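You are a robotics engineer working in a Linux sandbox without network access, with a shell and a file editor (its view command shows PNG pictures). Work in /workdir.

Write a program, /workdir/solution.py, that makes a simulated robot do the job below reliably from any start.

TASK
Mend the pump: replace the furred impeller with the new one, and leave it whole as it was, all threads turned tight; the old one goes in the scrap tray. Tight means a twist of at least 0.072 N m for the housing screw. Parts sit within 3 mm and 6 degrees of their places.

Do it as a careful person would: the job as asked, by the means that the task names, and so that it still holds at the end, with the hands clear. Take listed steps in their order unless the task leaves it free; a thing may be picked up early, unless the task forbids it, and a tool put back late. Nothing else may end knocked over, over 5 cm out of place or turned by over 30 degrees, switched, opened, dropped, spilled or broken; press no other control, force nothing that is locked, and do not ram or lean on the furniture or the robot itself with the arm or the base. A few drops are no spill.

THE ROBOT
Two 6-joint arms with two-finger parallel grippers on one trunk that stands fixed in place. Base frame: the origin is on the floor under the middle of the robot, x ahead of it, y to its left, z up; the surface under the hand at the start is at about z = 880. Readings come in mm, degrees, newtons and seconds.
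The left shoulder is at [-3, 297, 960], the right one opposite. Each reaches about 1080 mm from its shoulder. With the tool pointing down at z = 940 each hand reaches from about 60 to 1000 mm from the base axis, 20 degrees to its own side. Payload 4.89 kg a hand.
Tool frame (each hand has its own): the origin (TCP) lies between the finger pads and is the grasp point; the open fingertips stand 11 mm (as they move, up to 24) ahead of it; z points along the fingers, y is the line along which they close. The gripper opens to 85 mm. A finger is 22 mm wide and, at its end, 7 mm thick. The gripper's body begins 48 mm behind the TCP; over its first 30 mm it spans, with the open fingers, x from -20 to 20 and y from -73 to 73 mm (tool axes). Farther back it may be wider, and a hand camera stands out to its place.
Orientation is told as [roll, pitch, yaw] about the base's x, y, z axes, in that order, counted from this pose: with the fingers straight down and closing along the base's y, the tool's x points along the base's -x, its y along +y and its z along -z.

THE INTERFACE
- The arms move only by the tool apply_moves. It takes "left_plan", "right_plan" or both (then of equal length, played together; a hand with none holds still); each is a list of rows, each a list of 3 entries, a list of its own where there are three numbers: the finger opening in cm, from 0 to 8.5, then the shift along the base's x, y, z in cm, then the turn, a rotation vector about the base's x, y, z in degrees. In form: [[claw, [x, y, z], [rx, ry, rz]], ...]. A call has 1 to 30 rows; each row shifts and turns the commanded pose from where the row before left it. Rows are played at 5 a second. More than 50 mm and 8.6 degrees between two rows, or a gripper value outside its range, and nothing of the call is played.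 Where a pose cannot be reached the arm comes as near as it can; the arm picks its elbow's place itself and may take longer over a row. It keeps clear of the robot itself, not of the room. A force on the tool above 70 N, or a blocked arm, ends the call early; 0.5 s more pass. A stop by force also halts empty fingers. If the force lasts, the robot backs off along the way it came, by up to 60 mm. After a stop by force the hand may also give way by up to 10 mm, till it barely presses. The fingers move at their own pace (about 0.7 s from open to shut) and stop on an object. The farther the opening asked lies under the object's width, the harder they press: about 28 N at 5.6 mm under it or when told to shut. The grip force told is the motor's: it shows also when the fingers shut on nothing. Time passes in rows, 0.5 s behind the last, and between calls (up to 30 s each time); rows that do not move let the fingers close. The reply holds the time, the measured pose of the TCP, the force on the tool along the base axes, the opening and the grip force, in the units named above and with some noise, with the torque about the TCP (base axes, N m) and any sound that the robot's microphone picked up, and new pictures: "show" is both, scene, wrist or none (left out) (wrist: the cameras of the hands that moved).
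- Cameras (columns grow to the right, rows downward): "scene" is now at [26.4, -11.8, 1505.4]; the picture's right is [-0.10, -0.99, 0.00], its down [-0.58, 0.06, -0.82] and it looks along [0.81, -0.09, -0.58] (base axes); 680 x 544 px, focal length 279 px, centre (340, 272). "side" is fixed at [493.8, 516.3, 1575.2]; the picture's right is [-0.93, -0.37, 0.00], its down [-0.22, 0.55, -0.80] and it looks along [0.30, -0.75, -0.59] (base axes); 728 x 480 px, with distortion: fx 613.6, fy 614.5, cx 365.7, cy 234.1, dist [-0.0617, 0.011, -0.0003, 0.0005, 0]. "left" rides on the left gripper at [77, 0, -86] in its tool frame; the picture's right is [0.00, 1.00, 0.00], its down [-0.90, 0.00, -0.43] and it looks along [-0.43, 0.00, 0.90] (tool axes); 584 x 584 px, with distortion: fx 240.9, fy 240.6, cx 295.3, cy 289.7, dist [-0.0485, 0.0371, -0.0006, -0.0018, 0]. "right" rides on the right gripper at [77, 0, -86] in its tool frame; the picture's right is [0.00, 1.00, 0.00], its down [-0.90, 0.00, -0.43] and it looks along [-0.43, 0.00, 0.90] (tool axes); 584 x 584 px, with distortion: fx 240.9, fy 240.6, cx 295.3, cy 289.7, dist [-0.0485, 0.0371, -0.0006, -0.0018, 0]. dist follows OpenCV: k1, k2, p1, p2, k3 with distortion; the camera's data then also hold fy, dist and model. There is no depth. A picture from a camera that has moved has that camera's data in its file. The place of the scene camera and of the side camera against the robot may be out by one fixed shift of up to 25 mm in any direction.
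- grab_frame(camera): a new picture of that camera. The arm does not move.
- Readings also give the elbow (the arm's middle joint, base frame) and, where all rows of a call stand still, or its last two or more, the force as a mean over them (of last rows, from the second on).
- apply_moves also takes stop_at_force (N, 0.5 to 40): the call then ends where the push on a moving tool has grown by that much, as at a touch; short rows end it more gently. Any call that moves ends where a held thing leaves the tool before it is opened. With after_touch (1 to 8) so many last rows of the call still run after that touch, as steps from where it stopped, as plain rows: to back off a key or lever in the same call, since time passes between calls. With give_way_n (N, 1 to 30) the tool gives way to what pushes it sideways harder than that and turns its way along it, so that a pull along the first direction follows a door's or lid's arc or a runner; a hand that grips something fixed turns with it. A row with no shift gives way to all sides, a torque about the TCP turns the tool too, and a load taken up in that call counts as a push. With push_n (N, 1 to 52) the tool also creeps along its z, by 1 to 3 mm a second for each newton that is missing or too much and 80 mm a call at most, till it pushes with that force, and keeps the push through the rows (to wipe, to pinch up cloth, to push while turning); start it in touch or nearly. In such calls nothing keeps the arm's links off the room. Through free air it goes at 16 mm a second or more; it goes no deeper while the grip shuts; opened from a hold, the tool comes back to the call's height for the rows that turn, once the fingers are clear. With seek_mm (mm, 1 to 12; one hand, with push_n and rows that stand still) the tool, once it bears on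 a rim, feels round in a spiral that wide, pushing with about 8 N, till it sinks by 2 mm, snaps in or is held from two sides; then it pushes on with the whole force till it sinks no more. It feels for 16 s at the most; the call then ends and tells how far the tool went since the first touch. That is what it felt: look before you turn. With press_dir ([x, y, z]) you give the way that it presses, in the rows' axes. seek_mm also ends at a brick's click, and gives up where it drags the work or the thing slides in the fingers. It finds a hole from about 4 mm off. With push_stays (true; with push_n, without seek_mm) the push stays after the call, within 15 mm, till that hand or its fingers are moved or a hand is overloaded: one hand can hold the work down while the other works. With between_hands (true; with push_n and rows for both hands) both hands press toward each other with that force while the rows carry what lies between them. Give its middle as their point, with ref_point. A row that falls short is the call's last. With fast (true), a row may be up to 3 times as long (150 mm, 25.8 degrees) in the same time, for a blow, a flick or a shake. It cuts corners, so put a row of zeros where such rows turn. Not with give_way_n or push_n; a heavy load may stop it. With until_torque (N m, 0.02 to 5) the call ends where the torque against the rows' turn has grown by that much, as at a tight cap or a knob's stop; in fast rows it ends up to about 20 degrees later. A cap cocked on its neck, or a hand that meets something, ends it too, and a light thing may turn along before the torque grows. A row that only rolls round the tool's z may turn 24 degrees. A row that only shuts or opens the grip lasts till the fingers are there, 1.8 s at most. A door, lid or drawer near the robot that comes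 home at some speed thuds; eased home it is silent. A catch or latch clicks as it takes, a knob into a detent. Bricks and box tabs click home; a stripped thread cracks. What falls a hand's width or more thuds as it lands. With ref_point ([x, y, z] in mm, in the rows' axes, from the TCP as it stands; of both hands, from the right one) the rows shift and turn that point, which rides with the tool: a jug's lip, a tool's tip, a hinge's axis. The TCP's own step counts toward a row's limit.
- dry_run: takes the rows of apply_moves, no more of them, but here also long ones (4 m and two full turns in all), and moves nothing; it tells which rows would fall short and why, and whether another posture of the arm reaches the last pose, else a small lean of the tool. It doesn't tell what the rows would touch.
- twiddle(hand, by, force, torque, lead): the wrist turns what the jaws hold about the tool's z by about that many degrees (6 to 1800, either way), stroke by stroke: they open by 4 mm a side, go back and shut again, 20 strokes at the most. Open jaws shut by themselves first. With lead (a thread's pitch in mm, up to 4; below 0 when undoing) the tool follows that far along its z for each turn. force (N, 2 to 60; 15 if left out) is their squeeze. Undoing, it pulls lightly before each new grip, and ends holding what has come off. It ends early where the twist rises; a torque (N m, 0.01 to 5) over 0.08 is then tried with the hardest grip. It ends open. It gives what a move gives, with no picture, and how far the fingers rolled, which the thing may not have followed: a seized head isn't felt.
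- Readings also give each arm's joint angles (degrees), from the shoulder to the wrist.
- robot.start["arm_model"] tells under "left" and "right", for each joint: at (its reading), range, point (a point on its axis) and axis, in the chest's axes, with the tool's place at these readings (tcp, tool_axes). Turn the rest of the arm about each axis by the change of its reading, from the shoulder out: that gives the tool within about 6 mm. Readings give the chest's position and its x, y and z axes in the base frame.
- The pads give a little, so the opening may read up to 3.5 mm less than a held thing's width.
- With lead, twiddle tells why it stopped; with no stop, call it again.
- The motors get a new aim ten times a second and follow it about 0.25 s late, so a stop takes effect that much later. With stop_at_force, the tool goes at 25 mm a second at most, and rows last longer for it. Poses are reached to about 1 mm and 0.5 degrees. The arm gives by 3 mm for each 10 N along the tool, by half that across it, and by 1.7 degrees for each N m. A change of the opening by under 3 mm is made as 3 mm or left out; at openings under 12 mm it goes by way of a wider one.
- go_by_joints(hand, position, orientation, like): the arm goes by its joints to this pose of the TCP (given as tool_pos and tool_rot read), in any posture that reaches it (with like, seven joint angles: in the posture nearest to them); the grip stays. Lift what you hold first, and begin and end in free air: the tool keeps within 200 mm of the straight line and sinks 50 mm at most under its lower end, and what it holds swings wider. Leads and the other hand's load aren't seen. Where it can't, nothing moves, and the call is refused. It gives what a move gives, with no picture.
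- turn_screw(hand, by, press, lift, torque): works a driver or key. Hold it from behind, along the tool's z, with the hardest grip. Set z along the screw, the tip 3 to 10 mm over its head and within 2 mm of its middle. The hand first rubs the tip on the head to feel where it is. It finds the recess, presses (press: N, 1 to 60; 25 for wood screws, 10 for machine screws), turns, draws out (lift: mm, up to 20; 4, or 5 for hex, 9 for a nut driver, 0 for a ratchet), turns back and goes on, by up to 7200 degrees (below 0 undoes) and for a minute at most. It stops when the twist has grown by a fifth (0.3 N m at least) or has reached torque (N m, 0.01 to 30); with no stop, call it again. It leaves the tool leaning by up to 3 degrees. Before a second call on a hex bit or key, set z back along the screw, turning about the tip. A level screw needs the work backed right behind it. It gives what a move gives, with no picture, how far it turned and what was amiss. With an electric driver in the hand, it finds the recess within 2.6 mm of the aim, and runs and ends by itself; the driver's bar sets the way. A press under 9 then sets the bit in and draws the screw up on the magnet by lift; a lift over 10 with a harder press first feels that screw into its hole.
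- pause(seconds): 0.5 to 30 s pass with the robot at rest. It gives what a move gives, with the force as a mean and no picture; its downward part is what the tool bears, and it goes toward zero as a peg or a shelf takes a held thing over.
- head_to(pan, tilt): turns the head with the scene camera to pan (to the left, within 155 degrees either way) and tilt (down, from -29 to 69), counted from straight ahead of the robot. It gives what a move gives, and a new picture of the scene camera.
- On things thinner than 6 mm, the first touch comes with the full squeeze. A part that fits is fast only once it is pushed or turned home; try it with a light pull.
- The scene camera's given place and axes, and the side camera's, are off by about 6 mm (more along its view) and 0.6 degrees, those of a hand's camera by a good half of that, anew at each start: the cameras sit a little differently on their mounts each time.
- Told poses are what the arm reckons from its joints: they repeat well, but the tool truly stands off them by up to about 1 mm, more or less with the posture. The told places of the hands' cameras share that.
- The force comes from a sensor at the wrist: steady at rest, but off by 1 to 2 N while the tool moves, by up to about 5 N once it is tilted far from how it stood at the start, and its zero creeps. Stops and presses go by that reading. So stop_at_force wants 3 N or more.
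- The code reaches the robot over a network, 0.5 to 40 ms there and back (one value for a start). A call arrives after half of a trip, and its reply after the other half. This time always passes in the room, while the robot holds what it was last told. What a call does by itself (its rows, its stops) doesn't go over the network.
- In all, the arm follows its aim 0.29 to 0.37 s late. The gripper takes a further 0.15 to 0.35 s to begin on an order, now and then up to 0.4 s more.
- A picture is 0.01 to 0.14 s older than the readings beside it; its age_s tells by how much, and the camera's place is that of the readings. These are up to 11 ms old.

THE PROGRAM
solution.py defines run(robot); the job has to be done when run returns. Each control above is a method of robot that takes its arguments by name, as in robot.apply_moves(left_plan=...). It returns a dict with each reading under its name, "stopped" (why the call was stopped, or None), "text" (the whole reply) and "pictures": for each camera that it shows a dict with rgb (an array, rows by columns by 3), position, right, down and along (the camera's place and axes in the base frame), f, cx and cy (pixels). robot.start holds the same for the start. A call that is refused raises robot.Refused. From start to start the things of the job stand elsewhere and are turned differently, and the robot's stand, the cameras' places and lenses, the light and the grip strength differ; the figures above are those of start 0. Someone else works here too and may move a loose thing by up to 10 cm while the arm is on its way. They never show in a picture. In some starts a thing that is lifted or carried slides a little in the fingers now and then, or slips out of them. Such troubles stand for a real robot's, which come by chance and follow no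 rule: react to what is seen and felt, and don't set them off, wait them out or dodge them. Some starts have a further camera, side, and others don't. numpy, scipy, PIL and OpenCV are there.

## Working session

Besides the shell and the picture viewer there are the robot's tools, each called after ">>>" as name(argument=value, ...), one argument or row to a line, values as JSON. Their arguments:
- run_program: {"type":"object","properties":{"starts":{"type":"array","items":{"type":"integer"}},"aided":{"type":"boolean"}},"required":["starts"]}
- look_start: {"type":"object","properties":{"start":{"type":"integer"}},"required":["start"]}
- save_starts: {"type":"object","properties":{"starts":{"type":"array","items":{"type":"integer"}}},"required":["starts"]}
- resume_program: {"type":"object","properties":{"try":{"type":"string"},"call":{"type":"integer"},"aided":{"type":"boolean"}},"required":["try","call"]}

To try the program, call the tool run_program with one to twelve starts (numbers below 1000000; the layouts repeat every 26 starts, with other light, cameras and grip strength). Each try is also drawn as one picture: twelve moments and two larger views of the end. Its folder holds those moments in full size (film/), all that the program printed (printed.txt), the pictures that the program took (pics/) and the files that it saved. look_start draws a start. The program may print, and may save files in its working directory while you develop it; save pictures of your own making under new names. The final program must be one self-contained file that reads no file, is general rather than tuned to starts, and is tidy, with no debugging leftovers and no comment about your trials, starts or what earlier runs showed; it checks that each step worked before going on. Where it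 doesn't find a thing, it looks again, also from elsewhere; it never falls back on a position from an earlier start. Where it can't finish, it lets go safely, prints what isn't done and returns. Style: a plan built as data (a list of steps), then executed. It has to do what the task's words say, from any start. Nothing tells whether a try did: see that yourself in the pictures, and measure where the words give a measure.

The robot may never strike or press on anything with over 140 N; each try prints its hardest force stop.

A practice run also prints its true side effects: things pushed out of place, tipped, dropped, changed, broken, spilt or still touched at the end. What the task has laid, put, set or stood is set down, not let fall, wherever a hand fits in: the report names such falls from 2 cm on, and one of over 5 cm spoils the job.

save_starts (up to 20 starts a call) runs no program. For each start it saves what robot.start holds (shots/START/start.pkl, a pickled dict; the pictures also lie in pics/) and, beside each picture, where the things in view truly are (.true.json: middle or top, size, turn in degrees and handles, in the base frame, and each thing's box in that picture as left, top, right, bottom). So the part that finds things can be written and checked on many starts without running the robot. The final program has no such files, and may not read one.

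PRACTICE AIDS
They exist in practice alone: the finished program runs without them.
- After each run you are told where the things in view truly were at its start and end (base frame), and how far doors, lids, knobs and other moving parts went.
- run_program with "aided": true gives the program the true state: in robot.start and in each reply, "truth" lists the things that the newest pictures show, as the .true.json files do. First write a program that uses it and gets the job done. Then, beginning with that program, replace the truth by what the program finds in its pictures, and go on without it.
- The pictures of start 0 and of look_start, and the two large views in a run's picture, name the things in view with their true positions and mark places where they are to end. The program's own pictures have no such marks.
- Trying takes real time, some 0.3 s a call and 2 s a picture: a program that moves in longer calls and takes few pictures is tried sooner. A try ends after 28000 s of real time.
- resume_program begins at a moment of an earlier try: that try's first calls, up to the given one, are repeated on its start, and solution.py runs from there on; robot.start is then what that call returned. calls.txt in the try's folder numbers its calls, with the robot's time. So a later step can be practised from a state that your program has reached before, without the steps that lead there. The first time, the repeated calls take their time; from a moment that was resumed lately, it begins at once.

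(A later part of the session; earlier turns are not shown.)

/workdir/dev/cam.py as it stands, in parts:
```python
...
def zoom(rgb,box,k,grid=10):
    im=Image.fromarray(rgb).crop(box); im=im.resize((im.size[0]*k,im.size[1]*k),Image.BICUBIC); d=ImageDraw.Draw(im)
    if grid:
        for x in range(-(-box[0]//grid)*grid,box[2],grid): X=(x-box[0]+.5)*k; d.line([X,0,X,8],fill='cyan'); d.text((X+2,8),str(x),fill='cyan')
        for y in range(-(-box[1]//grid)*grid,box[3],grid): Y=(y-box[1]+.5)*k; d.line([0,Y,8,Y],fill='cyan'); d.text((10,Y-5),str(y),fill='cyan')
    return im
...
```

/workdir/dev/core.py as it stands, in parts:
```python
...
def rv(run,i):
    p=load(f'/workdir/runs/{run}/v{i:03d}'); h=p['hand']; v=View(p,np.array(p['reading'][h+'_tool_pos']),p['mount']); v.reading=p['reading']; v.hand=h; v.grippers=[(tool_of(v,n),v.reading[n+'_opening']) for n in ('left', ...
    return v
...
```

```bash
cd /workdir; cut -c1-200 runs/045_start200/log.txt | grep -v "fit screwdriver" | tail -70
```

```text
    T housing screw [795.0, -18.0, 962.0] 127.0 0 [954.0, 970.0]
  pic 5 left
  pic 6 left
SCREWS amiss [1] empty [1]
    T housing screw [655.0, 82.0, 883.0] -71.0 78 [876.0, 891.0]
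    T housing screw [795.0, -18.0, 962.0] 127.0 0 [954.0, 970.0]
  pic 7 left
      speck 0 [-129.35   62.21    5.07] 42.05 0.6
      speck -10.0 [-130.93   58.6    -5.14] 56.94 0.76
      speck -10.0 [75.39  4.82 -5.32] 133.22 0.62
  pic 8 left
      speck 0 [-129.15   63.17    4.92] 38.69 0.52
      speck 0 [-114.41   36.78    4.95] 46.58 0.2
      speck -10.0 [-133.17   57.41   -5.2 ] 40.06 0.53
      speck -10.0 [-121.59   28.93   -5.17] -150.05 0.13
grip t 407.1 left [665.6, 89.4, 904.8] [0.2, -0.3, -139.8] F [-0.6, -1.4, 0.0] T [0.2, -0.09, -0.01] op 9.2 22.0 J 84.3 -122.5 
  pic 9 left
      pump [ 0.74 -0.78  0.14] 0.65
    T housing screw [796.0, 92.0, 982.0] 133.0 10 [973.0, 991.0]
    T housing screw [795.0, -18.0, 962.0] 127.0 0 [954.0, 970.0]
    T cross screwdriver [854.0, -146.0, 905.0] -90.0 22 [884.0, 926.0]
      tip [795.22  91.44 975.9 ]
      ease 0 [-0.12  0.03  7.55] [ 0.3 -0.2  3. ] [ 0.    0.01 -0.05]
      ease 1 [-0.42  0.23  7.55] [-0.2  0.   0.3] [0.05 0.   0.02]
      ease 1 [-0.42  0.23  7.45] [-0.6  0.3  3. ] [-0.02 -0.01  0.03]
      ease 2 [-0.42 -1.07  7.95] [0.6 0.1 0.3] [ 0.06  0.03 -0.08]
      ease 2 [-0.42 -1.07  7.75] [ 0.3 -0.3  3. ] [ 0.03  0.01 -0.03]
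      ease 3 [1.68 2.13 7.95] [ 0.3 -0.1  0.6] [ 0.05  0.02 -0.05]
      ease 3 [1.78 1.53 7.65] [0.7 1.2 3. ] [ 0.02  0.01 -0.03]
      ease 4 [-1.32  0.33  7.75] [ 0.   0.  -0.2] [-0.02  0.   -0.01]
      ease 4 [-1.12  0.43  6.55] [-0.6 -0.4  0.5] [ 0.1  -0.03  0.08]
      ease 4 [-1.22  0.43  5.75] [-0.5 -0.4  0.9] [ 0.14 -0.04  0.07]
      ease 4 [-1.22  0.43  5.75] [-0.5 -0.2  0.9] [ 0.14 -0.04  0.06]
      ease 4 [-1.32  0.63  4.85] [-0.1 -0.2  1.1] [0.16 0.   0.01]
      ease 4 [-1.22 -0.57  3.65] [-0.2 -0.5  0.2] [0.04 0.01 0.03]
      ease 4 [-1.22 -0.57  3.65] [-0.3 -0.3  0.2] [0.03 0.01 0.04]
      ease 4 [-1.12  0.43  2.65] [-0.8 -0.5  0. ] [ 0.01 -0.01  0.11]
      ease 4 [-1.12  0.53  2.45] [-0.9 -0.7  2.9] [ 0.01 -0.03  0.14]
      ease 5 [ 2.08 -0.57  7.65] [-0.1  0.1  1.6] [-0.06  0.    0.  ]
      ease 5 [ 2.08 -0.57  7.65] [0.3 0.  1.7] [-0.04  0.02 -0.06]
      ease 6 [-0.42  2.43  7.65] [-0.5  1.   0.4] [ 0.01 -0.01  0.07]
      ease 6 [-0.42  2.53  7.55] [-0.7  0.6  3.2] [0.   0.   0.07]
      ease 7 [-1.42 -2.07  7.85] [ 0.4 -1.3 -0.5] [-0.02  0.02 -0.05]
      ease 7 [-1.42 -2.07  7.65] [ 0.5 -1.2  2.6] [-0.01  0.02 -0.06]
      ease 8 [1.58 1.13 7.65] [0.3 0.5 0.3] [ 0.04  0.01 -0.05]
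      ease 8 [1.58 1.23 7.55] [0.1 0.2 2.7] [-0.03  0.01 -0.04]
      ease 9 [-2.12  1.23  7.55] [0.  0.3 0. ] [0.01 0.   0.02]
      ease 9 [-2.12  1.33  7.45] [-0.2  0.   2.9] [0.   0.   0.01]
      ease 10 [ 0.98 -2.27  7.75] [ 0.3 -0.1  0.1] [ 0.03  0.01 -0.03]
      ease 10 [ 0.98 -2.27  7.65] [-0.2 -0.3  2.7] [-0.04  0.01 -0.01]
      ease 11 [-0.12  2.13  7.75] [-0.5  0.2  1.6] [-0.05  0.01  0.03]
      ease 11 [-0.12  2.13  7.75] [-0.4  0.   1.4] [-0.07  0.01  0.  ]
      ease 11 [-0.12  2.13  7.65] [-1.1  0.1  3.9] [-0.03  0.01  0.04]
EXC Traceback (most recent call last):
  File "solution.py", line 2023, in cycle
    job.stand_screws()
    ~~~~~~~~~~~~~~~~^^
  File "solution.py", line 1843, in stand_screws
    if not (empty and self.fetch_screw(empty[0])):
                      ~~~~~~~~~~~~~~~~^^^^^^^^^^
  File "solution.py", line 1824, in fetch_screw
    self.insert_screw(hand)
    ~~~~~~~~~~~~~~~~~^^^^^^
  File "solution.py", line 1805, in insert_screw
    hand.ease_down(goal, FLANGE_THICK + 3, 1.5, 0.8)
    ~~~~~~~~~~~~~~^^^^^^^^^^^^^^^^^^^^^^^^^^^^^^^^^^
  File "solution.py", line 898, in ease_down
    raise Trouble(f"the {self.load.name} does not go down on its seat")
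<run_path>.Trouble: the screw does not go down on its seat
```

```bash
cd /workdir && head -32 runs/045_start200/log.txt | cut -c1-160; cat > dev/t68.py <<'E'
import sys; sys.path.insert(0,'/workdir/dev')
from core import *
run=sys.argv[1]
ims=[rv(run,int(i)).rgb for i in sys.argv[2:]]
ims=[np.array(zoom(im,(142,100,442,400),2,0)) for im in ims]
while len(ims)%3: ims.append(ims[0]*0)
cv2.imwrite('/tmp/a.png',np.vstack([np.hstack(ims[k:k+3]) for k in range(0,len(ims),3)])[...,::-1])
E
python3 dev/t68.py 045_start200 7 8 9
```

```text
  pic 1 left
      in hand screwdriver jump 1.18 [-1.18  0.    0.  ] [ 0.21 -0.    0.01] 0.0 pad 0.95 0.53
closing 179.7
grip t 319.6 right [774.9, -109.1, 1036.5] [0.6, -44.6, 89.9] F [-2.2, -2.3, -3.1] T [0.61, 0.12, 0.02] op 27.1 22.0 J 70.5 -89.8 
taken [-86.31   0.     4.37] [118.19   0.     5.43]
roll 0.61
   STOP right 332.3 stopped in row 8 (right hand): the force on the tool changed by as much as was asked; the commanded pose now lies on the row's line, as far 
  pic 2 right
      fit screwdriver [851.76 -44.08 906.15] 1.4 92.8 share 0.77 colour 1.0
  pic 3 left
  pic 4 left
SCREWS amiss [] empty []
    T housing screw [795.0, -18.0, 962.0] 127.0 0 [954.0, 970.0]
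CYCLE 1 (-130, 60) 30 t 349.2
grip t 359.9 left [794.7, 93.9, 977.5] [-0.8, 77.9, 88.9] F [-3.3, 3.1, 5.7] T [-0.19, -0.11, 0.45] op 8.8 21.8 J 76.6 72.2 
PULL 8.8
    T housing screw [795.0, -18.0, 962.0] 127.0 0 [954.0, 970.0]
  pic 5 left
  pic 6 left
SCREWS amiss [1] empty [1]
    T housing screw [655.0, 82.0, 883.0] -71.0 78 [876.0, 891.0]
    T housing screw [795.0, -18.0, 962.0] 127.0 0 [954.0, 970.0]
  pic 7 left
      speck 0 [-129.35   62.21    5.07] 42.05 0.6
      speck -10.0 [-130.93   58.6    -5.14] 56.94 0.76
      speck -10.0 [75.39  4.82 -5.32] 133.22 0.62
  pic 8 left
      speck 0 [-129.15   63.17    4.92] 38.69 0.52
      speck 0 [-114.41   36.78    4.95] 46.58 0.2
      speck -10.0 [-133.17   57.41   -5.2 ] 40.06 0.53
      speck -10.0 [-121.59   28.93   -5.17] -150.05 0.13
grip t 407.1 left [665.6, 89.4, 904.8] [0.2, -0.3, -139.8] F [-0.6, -1.4, 0.0] T [0.2, -0.09, -0.01] op 9.2 22.0 J 84.3 -122.5 
```

View /tmp/a.png

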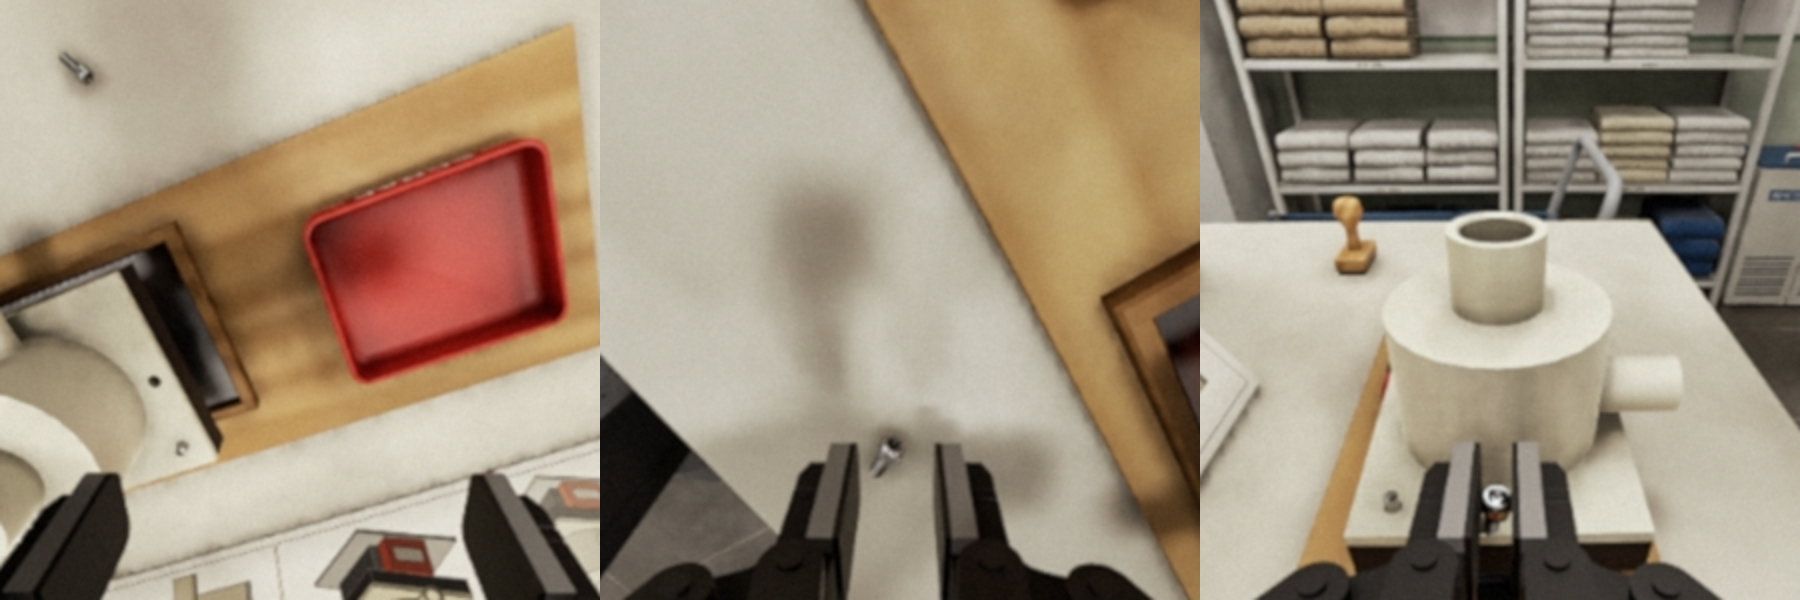

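```bash
cd /workdir && grep -n "^grip\|closing\|^held\|^taken\|^roll\|stroke" runs/040_start200/log.txt | cut -c1-190 | head -40; for f in runs/04[05]_start*/log.txt runs/044_start*/log.txt runs/03[89]_start*/log.txt; do echo -n "$(echo $f | cut -c6-17) "; grep "T cross screwdriver" $f | awk '{printf "%s/%s ", $7,$8}'; echo; done | awk 'NF>1'
```

```text
61:grip t 78.1 right [854.6, -129.1, 914.2] [-0.1, -3.0, 89.6] F [-0.1, -0.3, -0.3] T [0.04, -0.02, 0.0] op 27.1 21.8 J 44.5 -79.4 
64:held right [-86.03  -0.03  11.27] [118.47  -0.68  12.17] moved [-0.65 -0.68  0.26] 0.59
65:closing -90.02
67:grip t 100.4 left [775.2, -79.4, 1060.2] [-44.6, 0.5, 0.0] F [-1.1, 0.4, 1.2] T [0.01, -0.04, 0.06] op 29.2 21.7 J 55.3 20.6 
68:taken [  0.     0.   -48.13] [ -0.65   0.   156.37]
77:  stroke 125.3 [-0.33 -0.35  7.91] [-0.4 -1.1  4.3] -0.03 29.2
81:  stroke 133.6 [ 0.05 -0.41  8.6 ] [-0.4 -1.   5. ] -0.02 29.2
85:  stroke 141.9 [-0.55  0.46  9.15] [ 0.1 -1.1  4.6] -0.02 29.2
89:  stroke 151.4 [-0.09 -0.1   9.78] [ 0.6 -1.   6.5] -0.0 29.2
93:  stroke 159.7 [-0.22 -0.18 10.31] [-0.1 -0.6  4.3] -0.01 29.2
97:  stroke 168.0 [-0.05  0.02 10.79] [ 0.5 -1.2  5.6] -0.03 29.2
101:  stroke 176.5 [-0.62 -0.09 11.54] [ 0.1 -0.1  5.3] 0.0 29.2
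105:  stroke 184.8 [-0.56  0.06 12.13] [-0.1  0.2  5.1] -0.02 29.2
109:  stroke 193.5 [-0.02 -0.11 12.08] [ 0.1 -0.1  3.6] -0.02 29.2
119:  stroke 216.1 [-0.25  0.51  7.65] [0.6 0.2 7.5] -0.01 28.8
123:  stroke 224.4 [-0.3   0.46  8.25] [0.  0.6 7.4] -0.01 28.8
127:  stroke 233.0 [-0.23  0.4   8.85] [ 0.5 -0.6  8.2] -0.02 28.8
131:  stroke 241.3 [0.1  0.14 9.55] [-0.5 -0.4  7.6] 0.02 28.8
135:  stroke 252.0 [-0.64  0.67 10.25] [-0.5 -0.3  7.4] -0.01 28.8
139:  stroke 261.5 [-0.6   0.23 10.85] [0.2 0.4 7.4] -0.03 28.8
143:  stroke 270.0 [-0.49  0.59 11.55] [ 0.4 -0.6  7.7] -0.01 28.8
147:  stroke 281.9 [-0.13  0.63 12.15] [1.5 0.3 7.6] -0.02 28.8
151:  stroke 293.8 [-0.3   0.05 11.95] [-0.5 -0.8  5.4] 0.01 28.8
155:closing 179.77
156:grip t 318.5 right [775.4, -110.9, 1037.1] [0.1, -45.1, 89.9] F [0.5, -2.3, -3.5] T [0.46, 0.09, -0.06] op 27.1 22.0 J 71.3 -89.5 
157:taken [-87.06  -0.     6.46] [117.44  -0.     5.75]
158:roll 0.28
166:grip for housing 5 0 8.0
170:grip t 356.6 left [793.2, 30.2, 1040.9] [-0.1, -4.8, -28.6] F [-0.1, -1.3, 0.0] T [0.17, 0.02, 0.03] op 31.6 22.0 J 40.6 -10.1 
184:grip for strainer 0 0 8.0
188:grip t 397.2 left [795.2, 28.7, 1014.2] [0.1, 0.3, -27.8] F [-0.3, -1.1, 0.5] T [0.17, -0.03, 0.0] op 16.1 21.2 J 33.7 -9.0 
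202:grip for furred impeller 0 0 8.0
206:grip t 431.5 left [795.3, 29.0, 993.1] [0.2, -0.4, -27.8] F [0.3, -0.8, 0.7] T [0.17, 0.0, 0.0] op 14.8 21.9 J 38.7 -9.0 
223:grip for new impeller 0 -20 8.0
227:grip t 471.5 left [750.3, -78.9, 927.0] [0.4, 0.1, -56.1] F [-0.1, -0.3, 0.5] T [0.03, -0.01, 0.0] op 14.8 21.4 J 39.2 -29.2 
242:grip for strainer 0 0 8.0
246:grip t 508.0 left [664.5, 188.7, 938.4] [0.0, 0.0, -20.9] F [0.6, -1.4, 0.5] T [0.2, 0.08, -0.01] op 16.1 22.0 J 90.3 -11.9 
261:grip for housing 5 0 8.0
265:grip t 546.7 left [656.0, 89.5, 964.7] [-0.2, -5.2, -28.6] F [0.4, -1.3, 0.4] T [0.18, 0.01, 0.0] op 31.6 21.8 J 86.5 -11.4 
296:grip t 615.5 right [852.3, -131.3, 914.2] [-0.1, -3.1, 91.0] F [-0.8, -0.6, -0.7] T [0.1, -0.08, -0.01] op 27.1 22.0 J 45.5 -81.0 
045_start200 -90.0/22 
044_start300 -90.0/0 
044_start301 -90.0/0 
044_start302 -90.0/0 
044_start303 -90.0/0 
044_start304 -90.0/0 
044_start305 -90.0/0 
044_start306 -90.0/0 
044_start307 -90.0/0 -89.0/11 -89.0/11 
044_start308 -90.0/0 
044_start309 -90.0/0 
044_start310 -90.0/0 
044_start311 -90.0/0 
038_start112 -90.0/0 
038_start113 -90.0/0 
038_start114 -90.0/0 
038_start115 -90.0/0 
038_start116 -90.0/0 
038_start117 -90.0/0 
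038_start118 -90.0/0 
038_start119 -90.0/0 
038_start121 -90.0/0 
038_start122 -90.0/0 
039_start124 -90.0/0 
039_start127 -90.0/0 90.0/175 
039_start136 -90.0/0 
039_start137 -90.0/0 
039_start138 -90.0/0 
039_start139 -90.0/0 
039_start140 -90.0/0 
039_start141 -90.0/0 
039_start142 -90.0/0 -73.0/87 
039_start143 -90.0/0 
039_start144 -90.0/0 
039_start145 -90.0/0 
```

```bash
cd /workdir && wc -l src/*.py && cat src/70_job.py
```

```text
  101 src/10_geom.py
  285 src/20_vision.py
  294 src/30_shapes.py
  301 src/40_motion.py
  206 src/50_bench.py
  381 src/60_screws.py
  338 src/70_job.py
   37 src/80_run.py
 1943 total
# ---------------------------------------------------------------------------
# The parts, and the job as a whole
# ---------------------------------------------------------------------------

ATTEMPTS = 5
OVER_PINS, ROUND_RING = 13.5, 3.5  # heights of the housing over its seat
SIDES = (1, -1)
LOOSE_HEAD = 14.0  # the top of a loose screw, over the motor's face
HEAD_WIDTH, ROUND_HEAD, HEAD_IN_HAND = 9.0, 20.0, vec(-5.5, 0, 20.0)
STRAY_SEARCH = ((0, 120), (-130, 60), (-130, -60), (0, -120), (70, 60), (-100, 220), (-100, -220))  # round the pump


class StillScrewed(Trouble):
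    """The housing does not come off."""


class Job(Screwing):
    def can_work(self, tool, part, obstacles, margin):
        """Whether the hand fits in at that pose, and the arm reaches it and can lift the part free."""
        return fits_in(tool, part.width, part.claw, obstacles, margin) \
            and self.main.arm.reaches(tool, tool.shifted(Z * (part.depth + 8)), spare=margin / 4)

    def setting(self, part, held, goal, margins=MARGINS):
        """The goal, turned by the part's fold so that the hand can set it there as it holds it; or None."""
        obstacles, bearing = self.obstacles(part), self.main.arm.bearing(goal.p)
        goals = [goal.nudged(vec(0, 0, 0, 0, 0, angle)) for angle in np.arange(0, 360, part.fold)]
        offsets = [abs(self.main.yaw_of(each @ held.inverse()) - bearing) for each in goals]
        for margin, (offset, each) in product(margins, sorted(zip(offsets, goals), key=lambda pair: pair[0])):
            if offset < 130 and self.can_work(each @ held.inverse(), part, obstacles, margin):
                return each
        return None

    def choose_grip(self, part, goal):
        """The part's pose in the tool's frame for a grip that works both where it stands and at the goal."""
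        obstacles, bearing = self.obstacles(part), self.main.arm.bearing(part.pose.p)
        options = sorted(product(range(0, 31, 5), range(-120, 121, 20)), key=lambda both: both[0] + abs(both[1]) / 8)
        for margin, (lean, yaw) in product(MARGINS, options):
            axes = swing(Z, part.pose.R[:, 2]) @ leaning(bearing + yaw, lean)
            tool = backed(Pose(part.pose(Z * (part.tips + 11 * math.sin(math.radians(lean)))), axes), FINGERTIPS)
            held = tool.inverse() @ part.pose
            if self.can_work(tool, part, obstacles, margin) and self.setting(part, held, goal, [margin]):
                log('grip for', part.name, lean, yaw, margin)  #D
                return held
        raise Trouble(f"the hand cannot get at the {part.name}")

    def take(self, part, goal):
        """Grip a part and lift it free."""
        hand = self.main
        if hand.load is part:
            return
        far = self.locate(part, hand)
        held = self.choose_grip(part, goal)
        over = hand.arm.drawn_in((part.pose @ held.inverse()).shifted(part.pose.R[:, 2] * 40))
        self.confirm(part, [far, hand.look(*self.way_over(hand, over), claw=part.claw)])
        tr(self.readings, part.name)  #D
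        down = -part.pose.R[:, 2] * (part.height - part.tips + 6)
        hand.settle((part.pose @ held.inverse()).shifted(-down), pace=15)
        goal_height = hand.aim.p[2] + down[2]
        if hand.feel(down, 6) and hand.pose.p[2] > goal_height + 4:
            raise Trouble(f"the fingers met something on their way to the {part.name}")
        hand.grip(part.width)
        hand.take_up(part, part.pose)
        start = hand.aim
        if all(hand.feel(start.p + Z * (part.depth + 8) - hand.aim.p, force, 3.0) for force in (4.5, 6.0)):
            hand.move(start, pace=SLOW)
            hand.release(part.claw)
            raise (StillScrewed if part is self.housing else Trouble)(f"the {part.name} does not come free")

    def is_raised(self, part):
        return part.pose.p[2] > self.board.p[2] + 10

    def hover(self, goal):
        """Carry the held part over its goal, and see how it now sits in the fingers; gives the picture."""
        hand, part = self.main, self.main.load
        goal = self.setting(part, hand.held, goal)
        if not goal:
            raise Trouble(f"the {part.name} cannot be set down as it is held")
        view = hand.look(*self.way_over(hand, (goal @ hand.held.inverse()).shifted(Z * (part.depth + 8))), pace=20)
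        hand.follow_load(view)
        tr(self.readings, part.name); log('      reckoned', (hand.pose @ hand.held).p)  #D
        return view

    def put(self, goal, seat=False):
        """Lower the hovering part till it stands, and let go. On a seat it is felt in if need be."""
        hand, part = self.main, self.main.load
        goal = goal.nudged(vec(0, 0, 0, 0, 0, part.fold * round(((hand.pose @ hand.held).yaw - goal.yaw) / part.fold)))

        def left_to_go():
            return (hand.pose @ hand.held).p[2] - goal.p[2]

        down = goal @ hand.held.inverse()
        hand.settle(down.shifted(Z * (part.depth + 5)), pace=SLOW)
        on_pins = seat and part is self.housing
        if on_pins:
            if hand.feel(Z * (down.p[2] + OVER_PINS - hand.aim.p[2]), 4, 2.5):
                raise Trouble("the housing does not go over the strainer")
            hand.ease_down(down, OVER_PINS, ROUND_RING, 0.4)
        met = hand.feel(-Z * (left_to_go() + 7), 4, 2.5)
        st(hand, 'put'); log('      left', (hand.pose @ hand.held).p - goal.p)  #D
        for _ in range(2):
            if seat and not on_pins and left_to_go() > 2.5:
                hand.play([STILL] * 2, push_n=9, seek_mm=4, press_dir=[0, 0, -1])
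                hand.aim = hand.pose
                hand.move(Pose((hand.pose @ hand.held).p, goal.R) @ hand.held.inverse(), pace=SLOW)
                st(hand, 'seek'); extra(self.readings); log('      left', (hand.pose @ hand.held).p - goal.p)  #D
        if not met or seat and left_to_go() > 8:
            raise Trouble(f"the {part.name} does not go down to its place")
        part.pose = hand.pose @ hand.held if seat else goal
        hand.release(part.claw)
        hand.move(hand.aim.shifted(Z * (part.height - part.tips + 10)), pace=SLOW)

    def set_aside(self, part):
        self.stow_driver()
        if self.main.load is part or self.is_raised(part):
            place = self.free_place(part)
            self.take(part, place)
            self.hover(place)
            self.put(place)
        self.locate(part, self.main)
        if self.is_raised(part):
            raise Trouble(f"the {part.name} does not stand on the table")

    def tray_floor(self):
        return self.tray.pose.shifted(Z * TRAY_FLOOR)

    def scrap_old(self):
        self.stow_driver()
        self.locate(self.tray, self.main)
        self.take(self.old, self.tray_floor())
        pose, share = self.tray.fit([self.hover(self.tray_floor())], self.tray.pose, LEVEL)
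        if share < 0.7 * SEEN or norm(pose.p - self.tray.pose.p) > 8:
            raise Trouble("the scrap tray is no longer where it was seen")
        self.put(self.tray_floor())
        self.check_scrap()

    def check_scrap(self):
        view = self.locate(self.old, self.main)
        self.tray.pose, share = self.tray.fit([view], self.tray.pose, LEVEL)
        if share < 0.7 * SEEN:
            self.locate(self.tray, self.main)
        x, y, z = np.abs(self.tray.pose.inverse()(self.old.pose.p))
        if x > TRAY_HALF[0] - 20 or y > TRAY_HALF[1] - 20 or z > 12:
            raise Trouble("the furred impeller does not lie in the scrap tray")

    def inspect(self, plate):
        """Pictures from over the pump's two screws. Where the motor's face shows, its pose is taken from them."""
        hand = self.main
        square = self.pump.yaw - hand.arm.bearing(self.pump.p)
        views = [self.look_at(hand, self.pump(Z * 20), 160, square - 75 * side) for side in SIDES]
        if plate:
            pump, share = fit_pose(views, plate, self.pump, vec(3, 3, 0, 0, 0, 2))
            log('plate', pump.p, pump.yaw, share); tr(self.readings, 'motor')  #D
            if share < 0.7 * SEEN:
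                raise Trouble("the motor's face is not to be made out")
            self.pump = pump
        return views

    def mount(self, part):
        """Set a part on the motor and check that it sits."""
        self.stow_driver()
        if part is self.new and self.main.load is not part and norm(part.pose.p - self.pump.p) > 40:
            self.inspect(bare_plate_shape)
        self.take(part, self.pump)
        self.hover(self.pump)
        self.put(self.pump, seat=True)
        views = self.inspect(None if part is self.housing else plate_shape)
        pose, share = part.fit(views, part.pose, vec(3, 3, 3, 3, 3, 3))
        off = self.pump.inverse() @ pose
        log('SEAT', part.name, off.p, off.yaw, off.tilt, share); tr(self.readings, part.name)  #D
        if share < 0.8 * SEEN or norm(off.p[:2]) > 2.5 or off.p[2] > 2.8 or off.tilt > 3 or abs(wrap(off.yaw, part.fold)) > 5:
            raise Trouble(f"the {part.name} does not sit right")
        part.pose = pose
        if part is self.housing:
            self.pump = upright((*pose.p[:2], self.pump.p[2]), pose.yaw)

    def grip_for_screw(self, hand, screw):
        """The tool's pose that grips a lying screw's head with the pads' edges; None if the hand cannot get there."""
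        axes = leaning(heading(-screw.R[:, 2]), 0)
        tool = Pose(screw(self.stray.head) - axes @ HEAD_IN_HAND, axes)
        obstacles = self.obstacles(self.stray)
        clear = all(fits_in(backed(tool, rise), HEAD_WIDTH, ROUND_HEAD, obstacles, 2.0) for rise in (0, 30, 60))
        return tool if clear and abs(hand.yaw_of(tool) - hand.arm.bearing(tool.p)) < 172 \
            and hand.arm.reaches(tool, backed(tool, 30)) else None

    def strays(self, view, place, span):
        """Poses of what may be screws on the board or the table, the likeliest first."""
        found = []
        for floor in (0, -BOARD_THICK):
            for pose, share in self.stray.sightings(view, vec(*place[:2], self.board.p[2] + floor), span):
                on_board = np.all(np.abs(self.board.inverse()(pose.p) - BOARD_MIDDLE)[:2] < BOARD_HALF)
                log('      speck', floor, pose(self.stray.head) - self.board.p, heading(pose.R[:, 2]), share)  #D
                if share > SEEN and on_board == (floor == 0):
                    found.append((pose, share))
        return [pose for pose, _ in sorted(found, key=lambda each: -each[1])]

    def close_in(self, hand, screw):
        """Go down over what may be a screw till closer looks agree on how it lies; gives the grip for it, or None."""
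        for _ in range(3):
            self.stray.pose = screw
            tool = self.grip_for_screw(hand, screw)
            if not tool:
                return None
            over = backed(tool, 30)
            view = hand.look(*self.way_over(hand, over) if hand.aim.p[2] > over.p[2] + 40 else [over], claw=ROUND_HEAD)
            seen = self.strays(view, screw(self.stray.middle), 28)
            if not seen:
                return None
            if angle_between(seen[0].R[:, 2], screw.R[:, 2]) < 20:
                self.stray.pose = seen[0]
                return self.grip_for_screw(hand, seen[0])
            screw = seen[0]
            hand.move(hand.arm.drawn_in(hand.aim.shifted(Z * (self.clear_height(hand) - hand.aim.p[2]))))
        return None

    def find_screw(self, hand):
        """Search round the pump for a lying screw; gives the grip for it, or None."""
        for x, y in STRAY_SEARCH:
            place = self.board(vec(x, y * hand.side, 0))
            for screw in self.strays(self.look_at(hand, place, 240, 0), place, 140)[:3]:
                tool = self.close_in(hand, screw)
                if tool:
                    return tool
        return None

    def insert_screw(self, hand):
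        """Stand the held screw in its hole, with the fingers reaching in from the side."""
        axes = leaning(self.pump.yaw + 90 * hand.side, -self.stray.pose.tilt)
        outward = self.pump.R[:, 1] * hand.side

        def seat():
            return Pose(self.pump(SCREWS[0] * hand.side) - axes @ hand.held.p, axes)

        view = hand.look(*self.way_over(hand, seat().shifted(15 * outward + 20 * Z)), pace=20)
        pump, share = fit_pose([view], housing_shape, self.pump, vec(2, 2, 2, 0, 0, 0))
        log('      pump', pump.p - self.pump.p, share); tr(self.readings, 'screw'); log('      tip', (hand.pose @ hand.held).p)  #D
        goal = seat().shifted((pump.p - self.pump.p) * FLAT * (share > SEEN))
        hand.ease_down(goal, FLANGE_THICK + 3, 1.5, 0.8)
        hand.feel(-Z * (hand.pose.p[2] - goal.p[2] + 1.5), 3, 1.0)
        st(hand, 'inserted'); log('      left', hand.pose.p - goal.p)  #D
        hand.release(ROUND_HEAD)
        hand.move(backed(hand.aim, 30), pace=SLOW)

    def fetch_screw(self, side):
        """Put a screw that has jumped out back into the housing, by the hand on its side; tells whether there was one."""
        hand = self.left if side > 0 else self.right
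        self.return_driver()
        self.park(self.other(hand))
        tool = self.find_screw(hand)
        if tool:
            hand.settle(backed(tool, 10), pace=SLOW)
            hand.feel(tool.p - hand.aim.p, 4, 2.0)
            hand.grip(HEAD_WIDTH)
            hand.take_up(self.stray, self.stray.pose)
            try:
                hand.move(backed(hand.aim, 30), pace=SLOW)
                self.insert_screw(hand)
            finally:
                if hand.load:
                    hand.move(*self.way_over(hand, backed(tool, 1)), pace=15)
                    hand.release(ROUND_HEAD)
        self.park(hand)
        return bool(tool)

    def stand_screws(self):
        """See that both screws stand in their holes. One that leans is righted by setting the housing on anew."""
        for _ in range(ATTEMPTS):
            self.stow_driver()
            holes = [self.pump @ Pose(SCREWS[0] * side) for side in SIDES]
            amiss = [(side, view, hole) for side, view, hole in zip(SIDES, self.inspect(None), holes)
                     if not shows_cross(view, hole.shifted(Z * LOOSE_HEAD))]
            empty = [side for side, view, hole in amiss if fit_pose([view], hole_shape, hole, LEVEL / 10, (2, 1.5))[1] > 0.8]
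            log('SCREWS amiss', [a[0] for a in amiss], 'empty', empty); tr(self.readings, 'housing screw')  #D
            if not amiss:
                return
            if not (empty and self.fetch_screw(empty[0])):
                self.mount(self.housing)

    def clear_hands(self):
        self.park(self.left)
        self.park(self.right)

    def recover(self):
        """Bring both hands into free air, with what they safely hold."""
        self.grip_in_doubt = True
        for hand in (self.left, self.right):
            hand.aim = hand.pose
            if isinstance(hand.load, Part):
                rise = min(hand.load.depth + 8, self.clear_height(hand) - hand.aim.p[2])
                hand.move(hand.arm.drawn_in(hand.aim.shifted(Z * max(rise, 0))), pace=5)
            elif not hand.load and hand.claw < OPEN:
                if hand.opening > 3:
                    hand.release(min(OPEN, max(hand.claw, hand.opening + 20)))
                hand.move(hand.arm.drawn_in(backed(hand.aim, 75)), pace=SLOW)
                hand.release(OPEN)

    def set_down(self):
        """Stand the held part on the table, to be gripped anew or to be left there."""
        if isinstance(self.main.load, Part):
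            hand, part = self.main, self.main.load
            place = self.free_place(part)
            place = self.setting(part, hand.held, place) or place
            hand.move(*self.way_over(hand, (place @ hand.held.inverse()).shifted(Z * (part.depth + 8))), pace=20)
            self.put(place)

    def give_up(self):
        """Let go of everything safely."""
        attempt(self.robot, self.set_down)
        if self.holder and not self.other(self.holder).load:
            attempt(self.robot, self.return_driver)
        attempt(self.robot, self.clear_hands)

    def undoing(self):
        return [
            ("undo the first screw", lambda: self.undo(self.helper.side)),
            ("undo the second screw", lambda: self.undo(self.main.side)),
        ]

    def plan(self):
        return [
            ("find the pump", self.find_board),
            ("calibrate the helper's camera", lambda: self.calibrate(self.helper)),
            ("calibrate the main hand's camera", lambda: self.calibrate(self.main)),
            ("note the places", self.note_places),
            *self.undoing(),
            ("take off the housing", lambda: self.set_aside(self.housing)),
            ("take off the strainer", lambda: self.set_aside(self.strainer)),
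            ("put the furred impeller in the scrap tray", self.scrap_old),
            ("fit the new impeller", lambda: self.mount(self.new)),
            ("fit the strainer", lambda: self.mount(self.strainer)),
            ("fit the housing", lambda: self.mount(self.housing)),
            ("stand the screws in their holes", self.stand_screws),
            ("tighten the first screw", lambda: self.tighten(self.helper.side)),
            ("tighten the second screw", lambda: self.tighten(self.main.side)),
            ("put the screwdriver back", self.return_driver),
            ("clear the hands", self.clear_hands),
        ]
```

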